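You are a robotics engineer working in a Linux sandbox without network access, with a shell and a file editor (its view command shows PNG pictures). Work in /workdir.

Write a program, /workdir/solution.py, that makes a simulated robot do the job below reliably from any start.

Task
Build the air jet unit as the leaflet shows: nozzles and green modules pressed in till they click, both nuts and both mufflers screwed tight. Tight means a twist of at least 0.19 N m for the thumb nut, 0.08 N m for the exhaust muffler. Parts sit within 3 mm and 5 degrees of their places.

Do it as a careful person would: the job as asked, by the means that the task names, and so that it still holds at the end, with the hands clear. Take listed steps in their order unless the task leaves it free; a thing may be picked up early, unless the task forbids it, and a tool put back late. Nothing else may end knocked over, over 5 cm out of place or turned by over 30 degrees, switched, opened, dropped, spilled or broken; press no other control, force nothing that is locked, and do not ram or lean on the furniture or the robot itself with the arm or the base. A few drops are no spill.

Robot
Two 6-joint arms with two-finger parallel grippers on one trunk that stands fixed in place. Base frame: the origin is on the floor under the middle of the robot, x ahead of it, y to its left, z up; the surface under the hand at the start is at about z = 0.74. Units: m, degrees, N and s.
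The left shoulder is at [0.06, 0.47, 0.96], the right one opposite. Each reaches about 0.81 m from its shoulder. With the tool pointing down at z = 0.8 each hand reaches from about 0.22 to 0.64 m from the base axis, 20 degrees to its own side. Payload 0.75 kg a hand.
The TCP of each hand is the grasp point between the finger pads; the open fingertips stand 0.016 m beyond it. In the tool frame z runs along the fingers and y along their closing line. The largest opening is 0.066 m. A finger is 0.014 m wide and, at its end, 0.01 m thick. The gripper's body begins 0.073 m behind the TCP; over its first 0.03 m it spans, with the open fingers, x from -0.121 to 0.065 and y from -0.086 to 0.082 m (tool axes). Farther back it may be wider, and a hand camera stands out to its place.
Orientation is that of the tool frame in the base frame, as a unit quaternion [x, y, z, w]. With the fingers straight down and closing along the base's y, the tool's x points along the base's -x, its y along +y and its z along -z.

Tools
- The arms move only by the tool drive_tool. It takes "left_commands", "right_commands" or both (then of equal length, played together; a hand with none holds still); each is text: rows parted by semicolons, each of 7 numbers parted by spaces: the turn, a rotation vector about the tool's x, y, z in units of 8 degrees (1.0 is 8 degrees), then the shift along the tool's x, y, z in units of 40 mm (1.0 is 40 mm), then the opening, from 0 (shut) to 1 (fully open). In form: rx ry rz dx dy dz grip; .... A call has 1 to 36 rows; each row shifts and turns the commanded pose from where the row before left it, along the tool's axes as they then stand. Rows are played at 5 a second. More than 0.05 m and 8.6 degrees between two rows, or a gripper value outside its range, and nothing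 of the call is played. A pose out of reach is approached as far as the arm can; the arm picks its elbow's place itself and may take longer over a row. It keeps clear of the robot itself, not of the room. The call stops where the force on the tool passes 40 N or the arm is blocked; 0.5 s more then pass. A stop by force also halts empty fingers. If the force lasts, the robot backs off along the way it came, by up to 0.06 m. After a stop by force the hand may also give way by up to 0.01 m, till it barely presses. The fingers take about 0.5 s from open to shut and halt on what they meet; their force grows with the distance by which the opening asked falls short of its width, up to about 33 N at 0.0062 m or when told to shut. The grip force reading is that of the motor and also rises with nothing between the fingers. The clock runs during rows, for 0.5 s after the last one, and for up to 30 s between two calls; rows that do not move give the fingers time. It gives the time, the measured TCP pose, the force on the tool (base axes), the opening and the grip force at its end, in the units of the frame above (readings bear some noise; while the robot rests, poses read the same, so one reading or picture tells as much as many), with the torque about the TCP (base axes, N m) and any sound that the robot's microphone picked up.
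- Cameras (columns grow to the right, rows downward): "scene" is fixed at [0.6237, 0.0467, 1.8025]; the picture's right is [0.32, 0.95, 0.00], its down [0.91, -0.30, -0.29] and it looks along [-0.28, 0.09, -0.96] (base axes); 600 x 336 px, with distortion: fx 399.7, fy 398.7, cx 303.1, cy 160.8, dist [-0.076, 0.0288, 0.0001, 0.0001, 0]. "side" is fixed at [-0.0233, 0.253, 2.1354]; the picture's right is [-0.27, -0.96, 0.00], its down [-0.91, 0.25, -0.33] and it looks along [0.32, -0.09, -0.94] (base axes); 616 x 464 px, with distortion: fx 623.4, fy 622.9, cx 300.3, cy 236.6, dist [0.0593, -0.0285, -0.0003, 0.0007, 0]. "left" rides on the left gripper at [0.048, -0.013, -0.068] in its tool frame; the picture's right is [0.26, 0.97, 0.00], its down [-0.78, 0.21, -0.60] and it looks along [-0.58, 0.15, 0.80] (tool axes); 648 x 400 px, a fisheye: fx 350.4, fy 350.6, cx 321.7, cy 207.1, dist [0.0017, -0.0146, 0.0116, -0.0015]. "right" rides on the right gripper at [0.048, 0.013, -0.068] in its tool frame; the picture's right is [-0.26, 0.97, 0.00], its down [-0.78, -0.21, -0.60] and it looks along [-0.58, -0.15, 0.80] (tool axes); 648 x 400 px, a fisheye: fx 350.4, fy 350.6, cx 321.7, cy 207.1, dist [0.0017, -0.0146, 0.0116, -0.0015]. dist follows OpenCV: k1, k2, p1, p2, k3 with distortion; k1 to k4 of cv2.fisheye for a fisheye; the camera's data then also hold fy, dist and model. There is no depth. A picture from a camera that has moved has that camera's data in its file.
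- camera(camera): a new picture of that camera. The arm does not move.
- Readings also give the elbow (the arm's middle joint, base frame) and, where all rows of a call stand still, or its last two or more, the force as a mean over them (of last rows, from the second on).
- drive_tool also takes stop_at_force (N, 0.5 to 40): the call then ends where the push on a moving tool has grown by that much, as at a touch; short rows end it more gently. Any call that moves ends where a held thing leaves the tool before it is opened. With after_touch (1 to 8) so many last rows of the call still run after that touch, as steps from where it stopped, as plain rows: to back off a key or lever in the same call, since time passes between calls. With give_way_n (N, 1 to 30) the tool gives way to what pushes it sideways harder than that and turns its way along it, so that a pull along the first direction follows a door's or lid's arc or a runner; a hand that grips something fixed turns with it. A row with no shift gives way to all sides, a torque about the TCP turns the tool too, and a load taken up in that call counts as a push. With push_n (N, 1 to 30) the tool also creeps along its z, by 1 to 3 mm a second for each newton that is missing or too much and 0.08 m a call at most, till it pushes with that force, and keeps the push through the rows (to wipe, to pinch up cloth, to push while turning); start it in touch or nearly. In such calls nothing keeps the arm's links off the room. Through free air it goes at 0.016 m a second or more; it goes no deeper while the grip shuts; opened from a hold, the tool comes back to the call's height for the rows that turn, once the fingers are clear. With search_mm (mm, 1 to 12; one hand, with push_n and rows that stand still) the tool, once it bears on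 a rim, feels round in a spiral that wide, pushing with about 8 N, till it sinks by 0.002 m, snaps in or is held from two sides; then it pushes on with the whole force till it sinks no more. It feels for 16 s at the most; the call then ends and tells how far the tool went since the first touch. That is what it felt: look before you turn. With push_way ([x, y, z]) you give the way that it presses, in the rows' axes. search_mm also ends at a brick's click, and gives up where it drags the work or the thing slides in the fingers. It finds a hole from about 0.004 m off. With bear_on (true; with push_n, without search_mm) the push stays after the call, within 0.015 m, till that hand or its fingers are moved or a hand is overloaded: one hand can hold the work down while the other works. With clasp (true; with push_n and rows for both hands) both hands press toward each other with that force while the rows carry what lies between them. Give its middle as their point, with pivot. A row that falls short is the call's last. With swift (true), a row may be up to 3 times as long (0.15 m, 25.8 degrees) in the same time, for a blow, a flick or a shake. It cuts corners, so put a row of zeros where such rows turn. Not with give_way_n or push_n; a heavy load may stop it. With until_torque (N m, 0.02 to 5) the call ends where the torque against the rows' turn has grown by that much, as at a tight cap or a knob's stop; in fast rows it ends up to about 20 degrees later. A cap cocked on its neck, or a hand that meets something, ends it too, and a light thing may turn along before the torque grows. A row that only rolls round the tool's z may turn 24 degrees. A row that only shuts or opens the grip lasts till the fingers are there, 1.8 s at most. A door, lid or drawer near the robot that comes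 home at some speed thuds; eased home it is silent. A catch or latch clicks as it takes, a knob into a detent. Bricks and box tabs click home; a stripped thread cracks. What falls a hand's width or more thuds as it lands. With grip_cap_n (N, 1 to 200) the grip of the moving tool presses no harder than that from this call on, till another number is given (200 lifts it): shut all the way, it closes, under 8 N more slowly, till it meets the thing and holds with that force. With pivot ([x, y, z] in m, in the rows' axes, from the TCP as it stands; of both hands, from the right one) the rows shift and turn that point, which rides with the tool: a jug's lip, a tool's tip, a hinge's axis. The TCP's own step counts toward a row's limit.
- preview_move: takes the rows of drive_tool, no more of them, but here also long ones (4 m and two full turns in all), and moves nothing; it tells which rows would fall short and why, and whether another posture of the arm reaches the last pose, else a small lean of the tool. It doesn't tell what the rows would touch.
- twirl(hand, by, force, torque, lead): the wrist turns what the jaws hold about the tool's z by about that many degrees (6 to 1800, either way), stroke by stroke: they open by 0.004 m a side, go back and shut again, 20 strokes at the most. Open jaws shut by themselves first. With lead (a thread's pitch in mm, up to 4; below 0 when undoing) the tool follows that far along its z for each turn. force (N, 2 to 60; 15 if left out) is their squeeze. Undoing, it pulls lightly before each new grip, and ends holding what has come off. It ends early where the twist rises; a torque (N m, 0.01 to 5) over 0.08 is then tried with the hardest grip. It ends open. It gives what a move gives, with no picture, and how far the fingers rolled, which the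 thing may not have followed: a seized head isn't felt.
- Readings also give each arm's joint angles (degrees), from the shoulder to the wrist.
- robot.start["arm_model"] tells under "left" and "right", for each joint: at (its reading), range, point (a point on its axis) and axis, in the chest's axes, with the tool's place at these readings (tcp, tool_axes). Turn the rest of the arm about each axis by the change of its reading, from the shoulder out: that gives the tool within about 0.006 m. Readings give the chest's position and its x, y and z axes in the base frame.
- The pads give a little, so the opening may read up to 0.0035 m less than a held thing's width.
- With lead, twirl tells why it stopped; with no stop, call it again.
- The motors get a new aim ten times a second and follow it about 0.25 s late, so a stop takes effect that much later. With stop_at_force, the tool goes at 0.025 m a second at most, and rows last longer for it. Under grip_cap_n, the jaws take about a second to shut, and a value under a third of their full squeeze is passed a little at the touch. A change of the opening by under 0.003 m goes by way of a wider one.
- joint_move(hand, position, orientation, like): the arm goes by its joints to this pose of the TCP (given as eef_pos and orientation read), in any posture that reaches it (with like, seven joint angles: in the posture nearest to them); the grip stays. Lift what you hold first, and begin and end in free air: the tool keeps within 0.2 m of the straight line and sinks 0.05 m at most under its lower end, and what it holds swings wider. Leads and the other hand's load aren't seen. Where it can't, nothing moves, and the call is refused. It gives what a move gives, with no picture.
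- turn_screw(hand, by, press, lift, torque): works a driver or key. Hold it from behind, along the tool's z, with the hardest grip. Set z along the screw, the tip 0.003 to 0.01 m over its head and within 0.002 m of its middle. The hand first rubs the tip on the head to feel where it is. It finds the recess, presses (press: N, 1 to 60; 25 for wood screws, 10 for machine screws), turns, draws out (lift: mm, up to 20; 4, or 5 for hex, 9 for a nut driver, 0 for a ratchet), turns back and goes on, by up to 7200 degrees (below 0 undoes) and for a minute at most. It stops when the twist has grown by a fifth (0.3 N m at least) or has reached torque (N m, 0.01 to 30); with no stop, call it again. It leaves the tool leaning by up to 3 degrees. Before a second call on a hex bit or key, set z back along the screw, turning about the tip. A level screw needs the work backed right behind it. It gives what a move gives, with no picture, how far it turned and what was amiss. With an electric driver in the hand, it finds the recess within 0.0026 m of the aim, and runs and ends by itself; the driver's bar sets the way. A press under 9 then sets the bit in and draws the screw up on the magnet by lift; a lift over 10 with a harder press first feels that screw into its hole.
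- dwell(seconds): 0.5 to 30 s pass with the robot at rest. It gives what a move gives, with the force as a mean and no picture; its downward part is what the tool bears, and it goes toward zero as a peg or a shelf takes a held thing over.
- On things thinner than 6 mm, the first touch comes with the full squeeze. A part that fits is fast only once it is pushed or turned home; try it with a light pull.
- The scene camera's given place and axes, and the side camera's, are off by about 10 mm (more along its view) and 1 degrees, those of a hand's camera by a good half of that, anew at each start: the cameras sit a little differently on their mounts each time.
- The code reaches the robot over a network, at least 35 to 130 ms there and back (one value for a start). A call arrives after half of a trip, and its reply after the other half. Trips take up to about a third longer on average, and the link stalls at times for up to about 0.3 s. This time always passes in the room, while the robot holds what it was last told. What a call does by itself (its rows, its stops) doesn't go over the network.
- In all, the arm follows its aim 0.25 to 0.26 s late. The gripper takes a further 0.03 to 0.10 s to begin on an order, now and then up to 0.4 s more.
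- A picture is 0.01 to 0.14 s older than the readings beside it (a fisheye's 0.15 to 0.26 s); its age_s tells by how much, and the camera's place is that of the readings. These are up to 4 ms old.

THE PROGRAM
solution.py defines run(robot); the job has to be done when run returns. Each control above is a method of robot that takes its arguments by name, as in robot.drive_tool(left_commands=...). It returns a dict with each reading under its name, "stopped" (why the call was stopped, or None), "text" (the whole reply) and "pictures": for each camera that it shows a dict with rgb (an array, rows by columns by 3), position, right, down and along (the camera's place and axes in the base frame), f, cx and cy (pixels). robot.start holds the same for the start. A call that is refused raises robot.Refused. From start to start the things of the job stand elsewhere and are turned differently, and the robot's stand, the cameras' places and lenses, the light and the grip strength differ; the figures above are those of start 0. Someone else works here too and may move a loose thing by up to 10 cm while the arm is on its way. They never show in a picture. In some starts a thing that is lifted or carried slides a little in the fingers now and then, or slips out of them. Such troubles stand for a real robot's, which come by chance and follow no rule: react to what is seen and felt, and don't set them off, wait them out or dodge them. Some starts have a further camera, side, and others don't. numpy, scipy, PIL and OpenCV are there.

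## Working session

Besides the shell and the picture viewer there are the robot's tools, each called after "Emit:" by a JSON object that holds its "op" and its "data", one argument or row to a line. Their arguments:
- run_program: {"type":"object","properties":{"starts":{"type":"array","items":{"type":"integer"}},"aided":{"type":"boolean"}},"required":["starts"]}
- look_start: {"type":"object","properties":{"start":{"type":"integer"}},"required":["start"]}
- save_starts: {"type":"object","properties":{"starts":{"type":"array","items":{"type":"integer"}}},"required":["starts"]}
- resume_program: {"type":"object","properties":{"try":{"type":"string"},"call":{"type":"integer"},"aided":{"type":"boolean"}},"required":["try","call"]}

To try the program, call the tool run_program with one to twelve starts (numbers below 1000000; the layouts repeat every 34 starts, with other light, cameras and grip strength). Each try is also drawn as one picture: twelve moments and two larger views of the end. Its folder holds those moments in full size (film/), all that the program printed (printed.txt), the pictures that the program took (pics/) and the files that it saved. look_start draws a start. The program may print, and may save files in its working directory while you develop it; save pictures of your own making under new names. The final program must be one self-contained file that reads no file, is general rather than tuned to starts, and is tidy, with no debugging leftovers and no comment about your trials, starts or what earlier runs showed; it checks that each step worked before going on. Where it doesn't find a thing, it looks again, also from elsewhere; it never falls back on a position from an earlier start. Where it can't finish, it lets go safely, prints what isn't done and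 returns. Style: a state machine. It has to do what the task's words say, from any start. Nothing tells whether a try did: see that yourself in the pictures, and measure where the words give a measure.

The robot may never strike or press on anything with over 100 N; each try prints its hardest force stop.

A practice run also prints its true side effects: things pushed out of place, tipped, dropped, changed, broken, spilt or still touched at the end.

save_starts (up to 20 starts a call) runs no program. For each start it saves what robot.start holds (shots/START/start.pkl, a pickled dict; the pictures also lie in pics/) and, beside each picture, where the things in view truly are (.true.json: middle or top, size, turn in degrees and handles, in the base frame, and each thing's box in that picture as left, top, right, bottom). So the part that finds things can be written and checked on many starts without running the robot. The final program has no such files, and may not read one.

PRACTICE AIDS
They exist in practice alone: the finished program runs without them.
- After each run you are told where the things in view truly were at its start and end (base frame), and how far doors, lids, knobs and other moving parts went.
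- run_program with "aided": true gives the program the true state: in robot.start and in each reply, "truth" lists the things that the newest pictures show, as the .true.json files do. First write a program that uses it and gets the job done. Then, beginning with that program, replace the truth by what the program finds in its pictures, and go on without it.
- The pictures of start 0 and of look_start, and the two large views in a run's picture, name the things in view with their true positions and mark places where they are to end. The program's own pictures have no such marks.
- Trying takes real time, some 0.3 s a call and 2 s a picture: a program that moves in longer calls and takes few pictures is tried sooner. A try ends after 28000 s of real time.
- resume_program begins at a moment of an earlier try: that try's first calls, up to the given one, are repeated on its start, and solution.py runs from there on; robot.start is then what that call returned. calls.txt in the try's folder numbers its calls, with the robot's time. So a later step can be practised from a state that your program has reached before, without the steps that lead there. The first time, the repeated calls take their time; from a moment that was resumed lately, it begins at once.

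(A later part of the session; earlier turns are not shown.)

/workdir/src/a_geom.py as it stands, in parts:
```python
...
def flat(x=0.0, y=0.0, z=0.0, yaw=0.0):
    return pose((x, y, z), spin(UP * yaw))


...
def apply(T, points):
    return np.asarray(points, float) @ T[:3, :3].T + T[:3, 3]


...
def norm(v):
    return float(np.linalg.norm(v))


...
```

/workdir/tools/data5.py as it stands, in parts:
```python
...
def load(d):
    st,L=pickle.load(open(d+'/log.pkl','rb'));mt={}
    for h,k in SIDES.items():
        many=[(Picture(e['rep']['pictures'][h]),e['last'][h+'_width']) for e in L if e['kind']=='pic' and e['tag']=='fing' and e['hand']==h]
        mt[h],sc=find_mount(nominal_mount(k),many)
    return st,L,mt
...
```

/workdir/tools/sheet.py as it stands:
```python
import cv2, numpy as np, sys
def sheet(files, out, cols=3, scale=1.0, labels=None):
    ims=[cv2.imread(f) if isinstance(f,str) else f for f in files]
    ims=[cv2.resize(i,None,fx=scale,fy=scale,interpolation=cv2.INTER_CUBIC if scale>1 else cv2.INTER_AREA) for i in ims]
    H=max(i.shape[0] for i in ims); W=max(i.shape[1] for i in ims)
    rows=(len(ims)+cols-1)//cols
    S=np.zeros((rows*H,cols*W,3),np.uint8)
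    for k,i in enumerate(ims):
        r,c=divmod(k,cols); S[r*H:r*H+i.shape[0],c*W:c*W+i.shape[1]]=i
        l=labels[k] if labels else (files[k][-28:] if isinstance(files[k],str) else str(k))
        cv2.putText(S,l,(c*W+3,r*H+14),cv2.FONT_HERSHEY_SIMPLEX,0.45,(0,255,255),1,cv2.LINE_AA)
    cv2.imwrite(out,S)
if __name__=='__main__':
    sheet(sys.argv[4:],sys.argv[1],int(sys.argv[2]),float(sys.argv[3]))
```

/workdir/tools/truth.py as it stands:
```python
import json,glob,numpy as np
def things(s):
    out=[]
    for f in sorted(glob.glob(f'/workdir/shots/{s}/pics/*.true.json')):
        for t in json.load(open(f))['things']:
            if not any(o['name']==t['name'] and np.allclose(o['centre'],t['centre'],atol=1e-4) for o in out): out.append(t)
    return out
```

View /workdir/start0/pics/000_side.png

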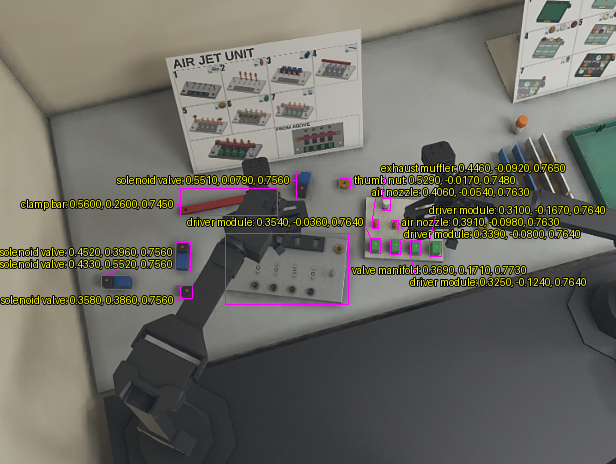

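View /workdir/start0/pics/000_left.png

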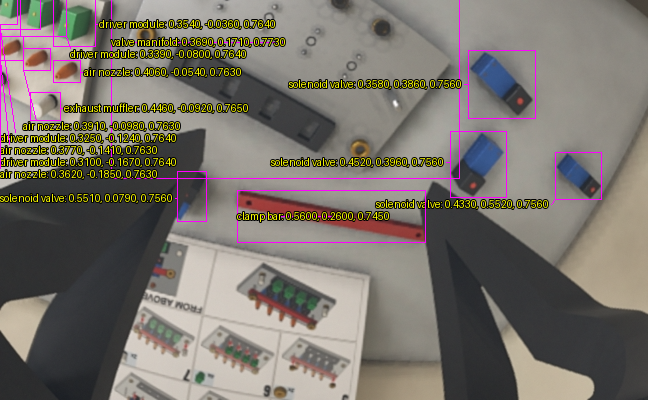

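```bash
cd /workdir && ls v runs/003_start0/pics | head -80; cat runs/005_start0/solution.py; cat shots/0/pics/000_left.true.json | head -60
```

```text
runs/003_start0/pics:
000_left.json
000_left.png
000_right.json
000_right.png
000_scene.json
000_scene.png
000_side.json
000_side.png
002_left.json
002_left.png
006_left.json
006_left.png
009_left.json
009_left.png
011_left.json
011_left.png
013_left.json
013_left.png
015_left.json
015_left.png
018_left.json
018_left.png
020_left.json
020_left.png
022_left.json
022_left.png
025_left.json
025_left.png
027_left.json
027_left.png
029_left.json
029_left.png
032_left.json
032_left.png
034_left.json
034_left.png
038_right.json
038_right.png
040_right.json
040_right.png
042_right.json
042_right.png
044_right.json
044_right.png
047_right.json
047_right.png
049_right.json
049_right.png

v:
a.png
b.png
c.png
d.png
import sys; sys.path.insert(0, '/workdir')
from probe import *
def run(robot):
    s = P(robot); rng = np.random.default_rng(0)
    tr=robot.start['truth'];get=lambda n:[t for t in tr if t['name']==n]
    m=get('valve manifold')[0];M=flat(*m['centre'][:2],0,m['yaw']*DEG)
    nz=get('air nozzle');c=np.mean([t['centre'] for t in nz],0);ty=nz[0]['yaw']-180;Tr=flat(c[0],c[1],0,ty*DEG)
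    s.go('right',down([.36,-.35,.98],0))
    s.go('left',down([.42,.55,.9],0))
    for g in (1, .7, .4, .15):
        s.go('left',down([.42,.55,.86],0), grip=g, hold=4); s.pic('left', 'fing')
    s.go('left',down([.42,.55,.9],0),grip=1)
    for k in range(22):
        p=apply(M,[rng.uniform(-.11,.11),rng.uniform(-.06,.06),rng.uniform(.83,.89)])
        az=math.degrees(math.atan2(p[1]-.47,p[0]-.06))
        T=down(p,az+rng.uniform(-130,130)) if k%3 else down(p,az+rng.uniform(-15,15),rng.uniform(-25,-10))
        if s.go('left',T,hold=1): s.pic('left','man')
    c0=apply(M,[0,0,.84]);s.go('left',down(c0,-20),hold=1)
    for k in range(30):
        amp = [.012, .005, .002][k % 3]
        p = s.cmd['left'][:3,3]; p = p + rng.normal(0, amp, 3) + .2 * (c0 - p)
        s.go('left', down(p,-20)@nudge(np.r_[0,0,0,rng.normal(0,amp*100*DEG,3)]), tag='fric',hold=k%2*2);s.pic('left', 'fric')
    s.go('left',down([.4,.5,.95],0))
    for g in (1, .7, .4, .15):
        s.go('right',down([c[0]+.05,c[1]-.13,.86],0), grip=g, hold=4); s.pic('right', 'fing')
    s.go('right',down([c[0],c[1]-.1,.88],0),grip=1)
    for k in range(16):
        p=apply(Tr,[rng.uniform(-.07,.03),rng.uniform(-.07,.07),rng.uniform(.82,.87)])
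        az=math.degrees(math.atan2(p[1]+.47,p[0]-.06))
        T=down(p,az+rng.uniform(-130,130)) if k%3 else down(p+[0,0,.01],az+rng.uniform(-15,15),rng.uniform(-25,-10))
        if s.go('right',T,hold=1): s.pic('right','tray')
    s.save()
{"time_s": 0.0, "things": [{"name": "valve manifold", "centre": [0.369, 0.171, 0.773], "size": [0.27, 0.15, 0.067], "yaw": 68.0, "tilt": 0, "foot_top_z": [0.74, 0.807], "box": [111, -99, 459, 178]}, {"name": "solenoid valve", "centre": [0.433, 0.552, 0.756], "size": [0.024, 0.06, 0.033], "yaw": 164.0, "tilt": 0, "foot_top_z": [0.74, 0.773], "box": [555, 152, 601, 199]}, {"name": "solenoid valve", "centre": [0.358, 0.386, 0.756], "size": [0.024, 0.06, 0.033], "yaw": 155.0, "tilt": 0, "foot_top_z": [0.74, 0.773], "box": [468, 50, 535, 118]}, {"name": "solenoid valve", "centre": [0.551, 0.079, 0.756], "size": [0.024, 0.06, 0.033], "yaw": -119.0, "tilt": 0, "foot_top_z": [0.74, 0.773], "box": [177, 171, 206, 221]}, {"name": "solenoid valve", "centre": [0.452, 0.396, 0.756], "size": [0.024, 0.06, 0.033], "yaw": 72.0, "tilt": 0, "foot_top_z": [0.74, 0.773], "box": [450, 131, 506, 197]}, {"name": "clamp bar", "centre": [0.56, 0.26, 0.745], "size": [0.236, 0.018, 0.01], "yaw": 87.0, "tilt": 0, "foot_top_z": [0.74, 0.75], "box": [237, 190, 425, 242]}, {"name": "driver module", "centre": [0.354, -0.036, 0.764], "size": [0.02, 0.028, 0.036], "yaw": -109.0, "tilt": 0, "foot_top_z": [0.746, 0.782], "box": [53, -1, 95, 46]}, {"name": "air nozzle", "centre": [0.406, -0.054, 0.763], "size": [0.014, 0.014, 0.039], "yaw": 161.0, "tilt": 0, "foot_top_z": [0.744, 0.783], "box": [53, 60, 80, 82]}, {"name": "driver module", "centre": [0.339, -0.08, 0.764], "size": [0.02, 0.028, 0.036], "yaw": -109.0, "tilt": 0, "foot_top_z": [0.746, 0.782], "box": [20, -14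, 66, 36]}, {"name": "air nozzle", "centre": [0.391, -0.098, 0.763], "size": [0.014, 0.014, 0.039], "yaw": 161.0, "tilt": 0, "foot_top_z": [0.744, 0.783], "box": [23, 48, 50, 70]}, {"name": "driver module", "centre": [0.325, -0.124, 0.764], "size": [0.02, 0.028, 0.036], "yaw": -109.0, "tilt": 0, "foot_top_z": [0.746, 0.782], "box": [-9, -27, 40, 29]}, {"name": "air nozzle", "centre": [0.377, -0.141, 0.763], "size": [0.014, 0.014, 0.039], "yaw": 161.0, "tilt": 0, "foot_top_z": [0.744, 0.783], "box": [-4, 36, 23, 60]}, {"name": "driver module", "centre": [0.31, -0.167, 0.764], "size": [0.02, 0.028, 0.036], "yaw": -109.0, "tilt": 0, "foot_top_z": [0.746, 0.782], "box": [-35, -38, 17, 24]}, {"name": "air nozzle", "centre": [0.362, -0.185, 0.763], "size": [0.014, 0.014, 0.039], "yaw": 161.0, "tilt": 0, "foot_top_z": [0.744, 0.783], "box": [-27, 26, 0, 52]}, {"name": "thumb nut", "centre": [0.529, -0.017, 0.748], "size": [0.026, 0.026, 0.016], "yaw": -170.0, "tilt": 0, "foot_top_z": [0.74, 0.756]}, {"name": "exhaust muffler", "centre": [0.446, -0.092, 0.765], "size": [0.018, 0.018, 0.037], "yaw": 161.0, "tilt": 0, "foot_top_z": [0.747, 0.784], "box": [30, 92, 60, 120]}]}
```

```bash
cd /workdir && python3 tools/sheet.py v/a.png 3 0.9 runs/003_start0/pics/0{09,11,13,15,18,20,22,25,38,40,44,47}_*.png
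```

```text
(no output)
```

View /workdir/v/a.png

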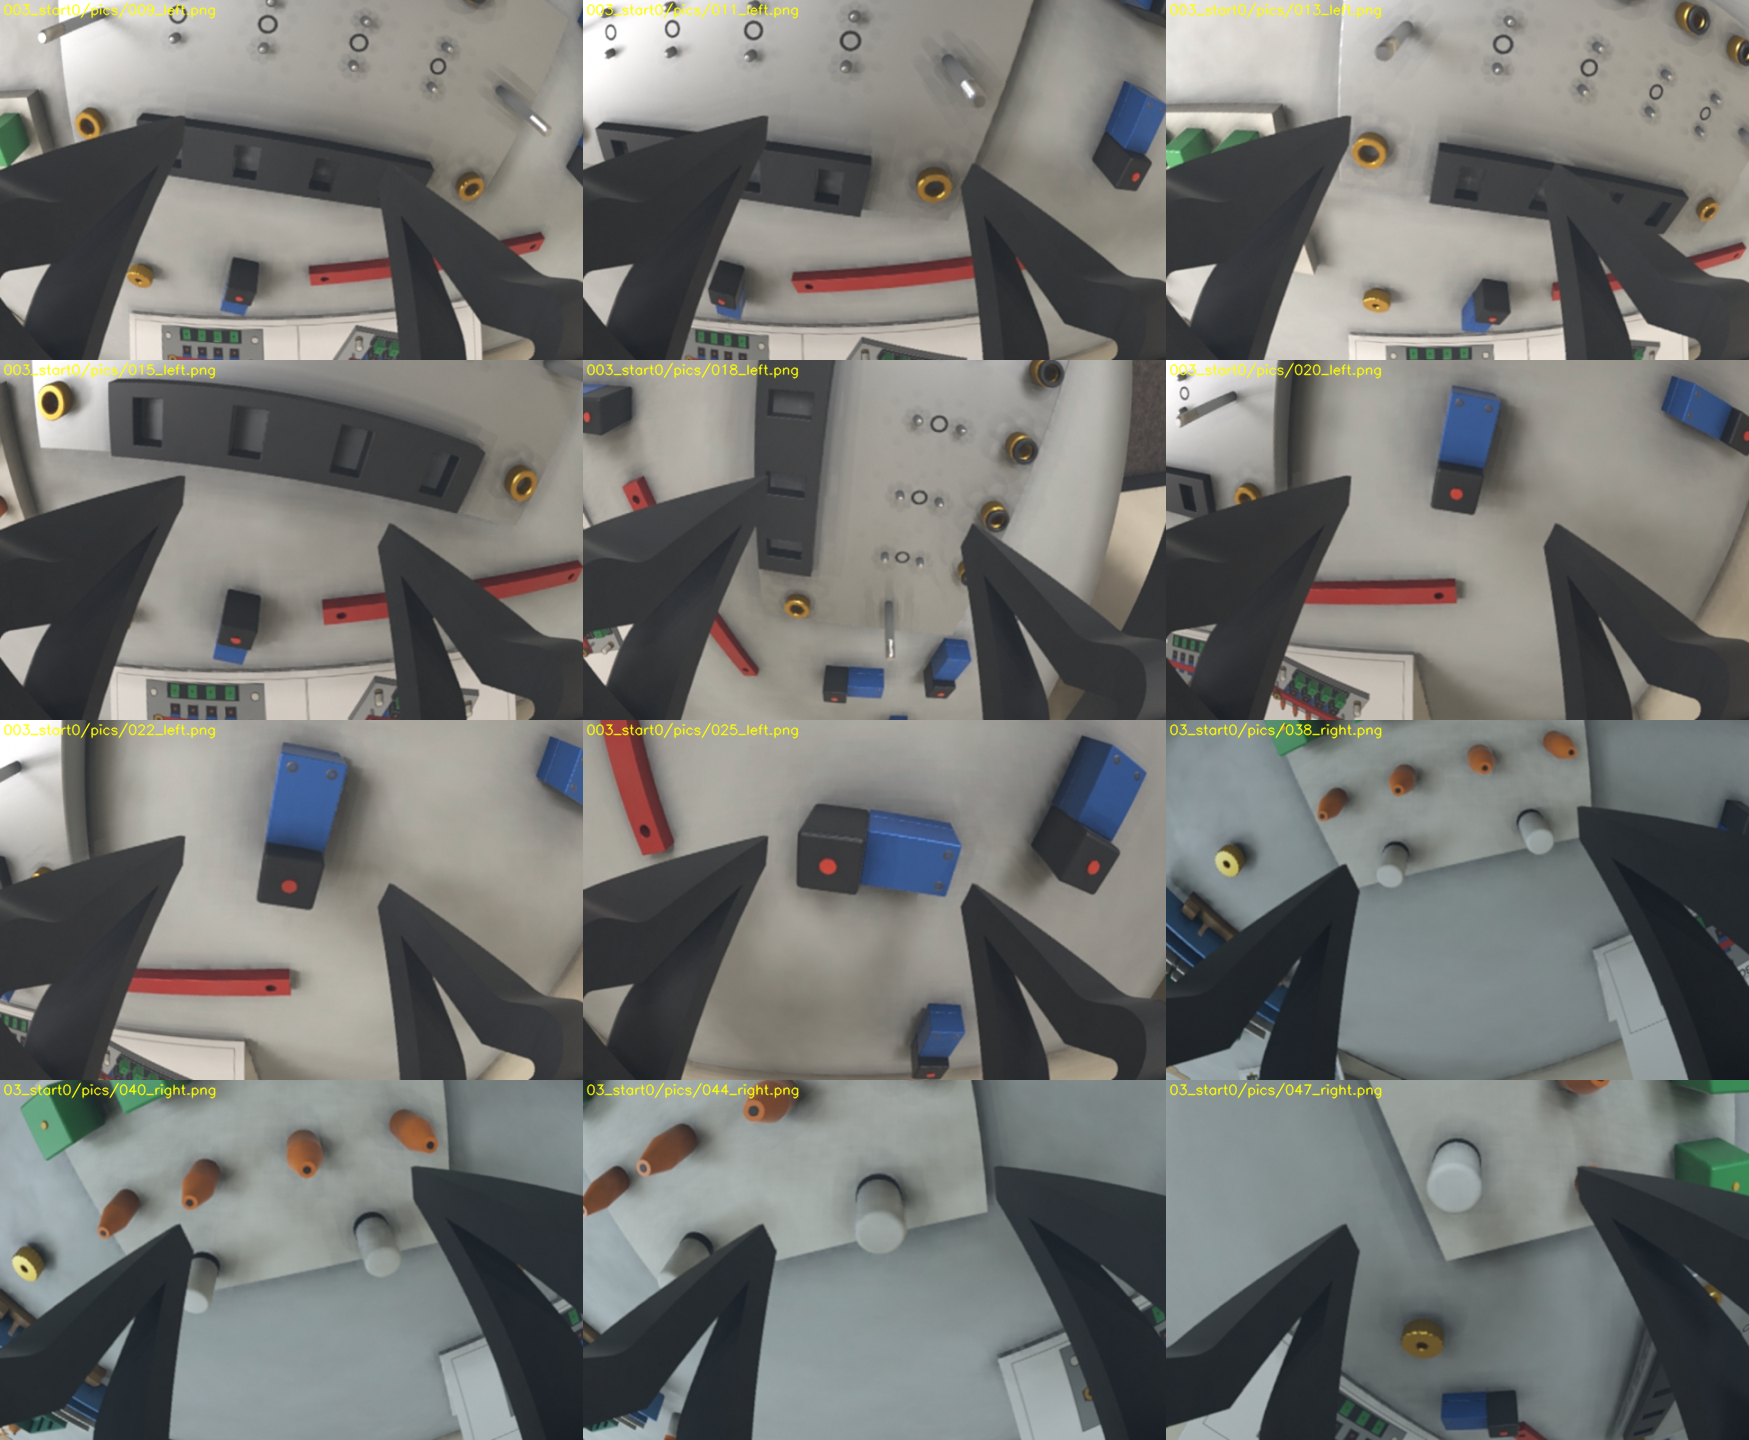

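```bash
cd /workdir && cat > /tmp/r.py <<'E'
import sys,pickle; sys.path.insert(0,'tools'); sys.path.insert(0,'src')
from truth import things
from c_kin import *
for s in range(34):
    st=pickle.load(open(f'shots/{s}/start.pkl','rb'));c=np.array(st['chest position']);A=np.array(st['chest axes'])
    L=(c+A.T@[.06,.47,0])[:2];R=(c+A.T@[.06,-.47,0])[:2]
    T=things(s);g=lambda n:[t for t in T if t['name']==n]
    m=g('valve manifold')[0];M=flat(*m['centre'][:2],0,m['yaw']*DEG)
    d=lambda P,S:np.linalg.norm(np.array(P)[:,:2]-S,axis=1)
    f=lambda P:'%2.0f-%2.0f'%(100*d(P,L).min(),100*d(P,L).max())
    xs=np.array([-63,-21,21,63])
    pts=lambda xs,y:apply(M,np.c_[xs,[y]*len(xs),[0]*len(xs)]*MM)
    o=f'{s:2d} c{np.round(c,3)} M {m["centre"][0]:.2f} {m["centre"][1]:.2f} {m["yaw"]:4.0f} fit {f(pts(xs,62))} pock {f(pts(xs,-53))} stud {f(pts([-105,105],18))} port {f(pts([-116,116],-45))} |'
    for n in ('air nozzle','driver module','solenoid valve','clamp bar','thumb nut'):
        P=[t['centre'] for t in g(n)]
        o+=f' {n[-4:]} '+(f(P) if P else '-')
    print(o)
E
python3 /tmp/r.py; cat shots/0/pics/000_left.json; python3 -c "
import pickle
s=pickle.load(open('shots/3/start.pkl','rb'));print(s['arm_model']['left']); print({k:v for k,v in s['pictures']['left'].items() if k!='rgb'})"
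```

```text
 0 c[0.   0.   0.96] M 0.37 0.17   68 fit 35-40 pock 46-50 stud 38-46 port 45-52 | zzle 63-72 dule 59-68 alve 31-63  bar 54-54  nut 68-68
 1 c[0.   0.   0.96] M 0.38 0.21 -100 fit 44-49 pock 33-40 stud 39-48 port 32-44 | zzle 68-78 dule 64-75 alve 28-45  bar 52-52  nut 66-66
 2 c[ 0.   -0.    0.96] M 0.44 0.28  164 fit 38-50 pock 36-48 stud 33-53 port 31-54 | zzle 53-65 dule 50-63 alve 21-44  bar 40-40  nut 36-36
 3 c[ 0.   -0.    0.96] M 0.38 0.22  107 fit 32-43 pock 39-49 stud 31-49 port 35-53 | zzle 56-67 dule 53-64 alve 27-50  bar 55-55  nut 63-63
 4 c[-0.    0.    0.96] M 0.37 0.19  -90 fit 43-50 pock 33-43 stud 37-50 port 31-47 | zzle 62-73 dule 59-70 alve 21-44  bar 53-53  nut 46-46
 5 c[0.   0.   0.96] M 0.37 0.18  -89 fit 43-51 pock 34-43 stud 37-51 port 31-48 | zzle 59-70 dule 55-67 alve 31-53  bar 60-60  nut 50-50
 6 c[-0.   -0.    0.96] M 0.35 0.15   90 fit 35-45 pock 43-52 stud 35-51 port 40-55 | zzle 63-76 dule 63-77 alve 31-52  bar 57-57  nut 80-80
 7 c[-0.    0.    0.96] M 0.35 0.17   93 fit 33-43 pock 41-50 stud 33-49 port 38-54 | zzle 60-72 dule 57-70 alve 22-52  bar 62-62  nut 55-55
 8 c[ 0.   -0.    0.96] M 0.39 0.20   92 fit 34-43 pock 43-51 stud 35-49 port 40-54 | zzle 56-68 dule 53-65 alve 28-59  bar 47-47  nut 71-71
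 9 c[ 0.   -0.    0.96] M 0.36 0.16  -94 fit 44-52 pock 35-44 stud 39-52 port 33-49 | zzle 64-73 dule 60-70 alve 31-58  bar 51-51  nut 62-62
10 c[0.   0.   0.96] M 0.37 0.21  -89 fit 42-49 pock 33-42 stud 36-49 port 30-46 | zzle 63-73 dule 59-69 alve 26-60  bar 53-53  nut 82-82
11 c[-0.    0.    0.96] M 0.47 0.14    2 fit 44-54 pock 52-61 stud 44-60 port 48-64 | zzle 57-69 dule 55-67 alve 37-68  bar 61-61  nut 71-71
12 c[-0.    0.    0.96] M 0.41 0.16  -90 fit 48-56 pock 39-48 stud 42-56 port 37-53 | zzle 59-72 dule 57-70 alve 32-62  bar 70-70  nut 62-62
13 c[-0.    0.    0.96] M 0.33 0.14  -94 fit 43-51 pock 34-44 stud 37-52 port 31-49 | zzle 64-77 dule 62-75 alve 21-58  bar 47-47  nut 76-76
14 c[0.   0.   0.96] M 0.33 0.16 -105 fit 44-50 pock 34-41 stud 38-49 port 32-46 | zzle 61-74 dule 59-72 alve 30-50  bar 54-54  nut 58-58
15 c[ 0.   -0.    0.96] M 0.46 0.15  -80 fit 52-60 pock 43-53 stud 46-61 port 40-58 | zzle 64-78 dule 63-77 alve 32-72  bar 46-46  nut 60-60
16 c[ 0.   -0.    0.96] M 0.35 0.17  -74 fit 40-50 pock 34-46 stud 34-52 port 29-51 | zzle 62-75 dule 62-76 alve 28-64  bar 41-41  nut 51-51
17 c[0.   0.   0.96] M 0.34 0.16  100 fit 33-44 pock 40-50 stud 32-50 port 36-54 | zzle 58-72 dule 58-72 alve 24-47  bar 53-53  nut 53-53
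18 c[-0.    0.    0.96] M 0.41 0.15  -89 fit 48-56 pock 39-48 stud 42-56 port 36-53 | zzle 64-75 dule 61-72 alve 44-61  bar 67-67  nut 71-71
19 c[0.   0.   0.96] M 0.40 0.17  -65 fit 43-54 pock 38-50 stud 37-56 port 33-55 | zzle 64-75 dule 60-72 alve 28-47  bar 58-58  nut 80-80
20 c[0.   0.   0.96] M 0.34 0.14   86 fit 35-44 pock 43-52 stud 35-50 port 40-55 | zzle 62-73 dule 59-71 alve 27-40  bar 51-51  nut 58-58
21 c[ 0.   -0.    0.96] M 0.40 0.20  -95 fit 46-52 pock 36-43 stud 40-51 port 34-48 | zzle 58-69 dule 54-66 alve 34-56  bar 62-62  nut 79-79
22 c[ 0.   -0.    0.96] M 0.29 0.19  -92 fit 37-45 pock 28-38 stud 31-46 port 25-43 | zzle 56-67 dule 53-65 alve 18-42  bar 41-41  nut 53-53
23 c[ 0.   -0.    0.96] M 0.38 0.14  -86 fit 46-55 pock 37-48 stud 40-55 port 34-53 | zzle 67-79 dule 64-76 alve 25-50  bar 71-71  nut 59-59
24 c[ 0.   -0.    0.96] M 0.32 0.17  -83 fit 39-48 pock 31-43 stud 33-50 port 28-48 | zzle 64-78 dule 65-78 alve 28-43  bar 59-59  nut 46-46
25 c[-0.   -0.    0.96] M 0.43 0.18  -78 fit 46-55 pock 38-48 stud 40-56 port 35-53 | zzle 69-82 dule 67-81 alve 34-53  bar 61-61  nut 67-67
26 c[ 0.   -0.    0.96] M 0.44 0.15 -104 fit 53-58 pock 42-48 stud 47-56 port 41-52 | zzle 68-74 dule 63-69 alve 35-50  bar 57-57  nut 80-80
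27 c[0.   0.   0.96] M 0.52 0.17 -177 fit 54-63 pock 46-57 stud 48-64 port 42-62 | zzle 61-71 dule 57-67 alve 34-66  bar 52-52  nut 70-70
28 c[0.   0.   0.96] M 0.37 0.17  -84 fit 44-52 pock 35-46 stud 37-53 port 32-51 | zzle 68-80 dule 65-78 alve 30-54  bar 53-53  nut 68-68
29 c[-0.   -0.    0.96] M 0.47 0.15  -82 fit 52-61 pock 44-53 stud 46-61 port 41-58 | zzle 73-78 dule 67-73 alve 32-65  bar 60-60  nut 71-71
30 c[ 0.   -0.    0.96] M 0.39 0.14   90 fit 38-47 pock 46-55 stud 38-53 port 43-58 | zzle 58-71 dule 57-70 alve 31-43  bar 50-50  nut 65-65
31 c[ 0.   -0.    0.96] M 0.35 0.30   84 fit 25-31 pock 37-41 stud 29-38 port 35-43 | zzle 52-66 dule 51-65 alve 24-50  bar 44-44  nut 56-56
32 c[ 0.   -0.    0.96] M 0.46 0.18  -99 fit 52-57 pock 41-48 stud 47-56 port 41-52 | zzle 62-73 dule 58-70 alve 33-58  bar 68-68  nut 78-78
33 c[0.   0.   0.96] M 0.43 0.18  -92 fit 49-56 pock 39-47 stud 44-55 port 37-52 | zzle 58-70 dule 56-69 alve 32-56  bar 67-67  nut 55-55
{"position": [0.3154, 0.1961, 1.069], "right": [-0.251, 0.9678, 0.0168], "down": [0.7864, 0.1939, 0.5864], "along": [0.5643, 0.1604, -0.8099], "f": 350.4, "cx": 321.7, "cy": 207.1, "fy": 350.6, "dist": [0.0017, -0.0146, 0.0116, -0.0015], "model": "fisheye", "age_s": 0.236}{'at': [39.12, 1.84, 0.0, 93.13, -0.02, 86.2, 38.89], 'range': [[-175.0, 175.0], [-104.0, 70.0], [0.0, 0.0], [2.0, 178.0], [-175.0, 175.0], [-105.0, 126.0], [-175.0, 175.0]], 'point': [[0.06, 0.47, -0.048], [0.06, 0.47, 0.0], [0.06, 0.47, 0.0], [0.1137, 0.4264, 0.2979], [0.2682, 0.3006, 0.2806], [0.3455, 0.2378, 0.2719], [0.3439, 0.2392, 0.1672]], 'axis': [[0.0, 0.0, -1.0], [0.631, 0.7758, 0.0], [0.0, 0.0, 0.0], [0.631, 0.7758, 0.0], [-0.7729, 0.6286, 0.0867], [0.631, 0.7758, 0.0003], [0.0156, -0.0132, 0.9998]], 'slides': [False, False, False,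 False, False, False, False], 'tcp': [0.3425, 0.2404, 0.0722], 'tool_axes': [[-0.9999, 0.0031, 0.0149], [0.0033, 0.9999, 0.0131], [-0.0148, 0.0132, -0.9998]]}
{'position': array([0.2962, 0.2274, 1.1009]), 'right': array([-0.252 ,  0.9676,  0.0175]), 'down': array([0.7856, 0.194 , 0.5874]), 'along': array([ 0.565 ,  0.1618, -0.8091]), 'f': 350.4, 'cx': 321.7, 'cy': 207.1, 'fy': 350.6, 'dist': array([ 0.0017, -0.0146,  0.0116, -0.0015]), 'model': 'fisheye', 'age_s': 0.18}
```

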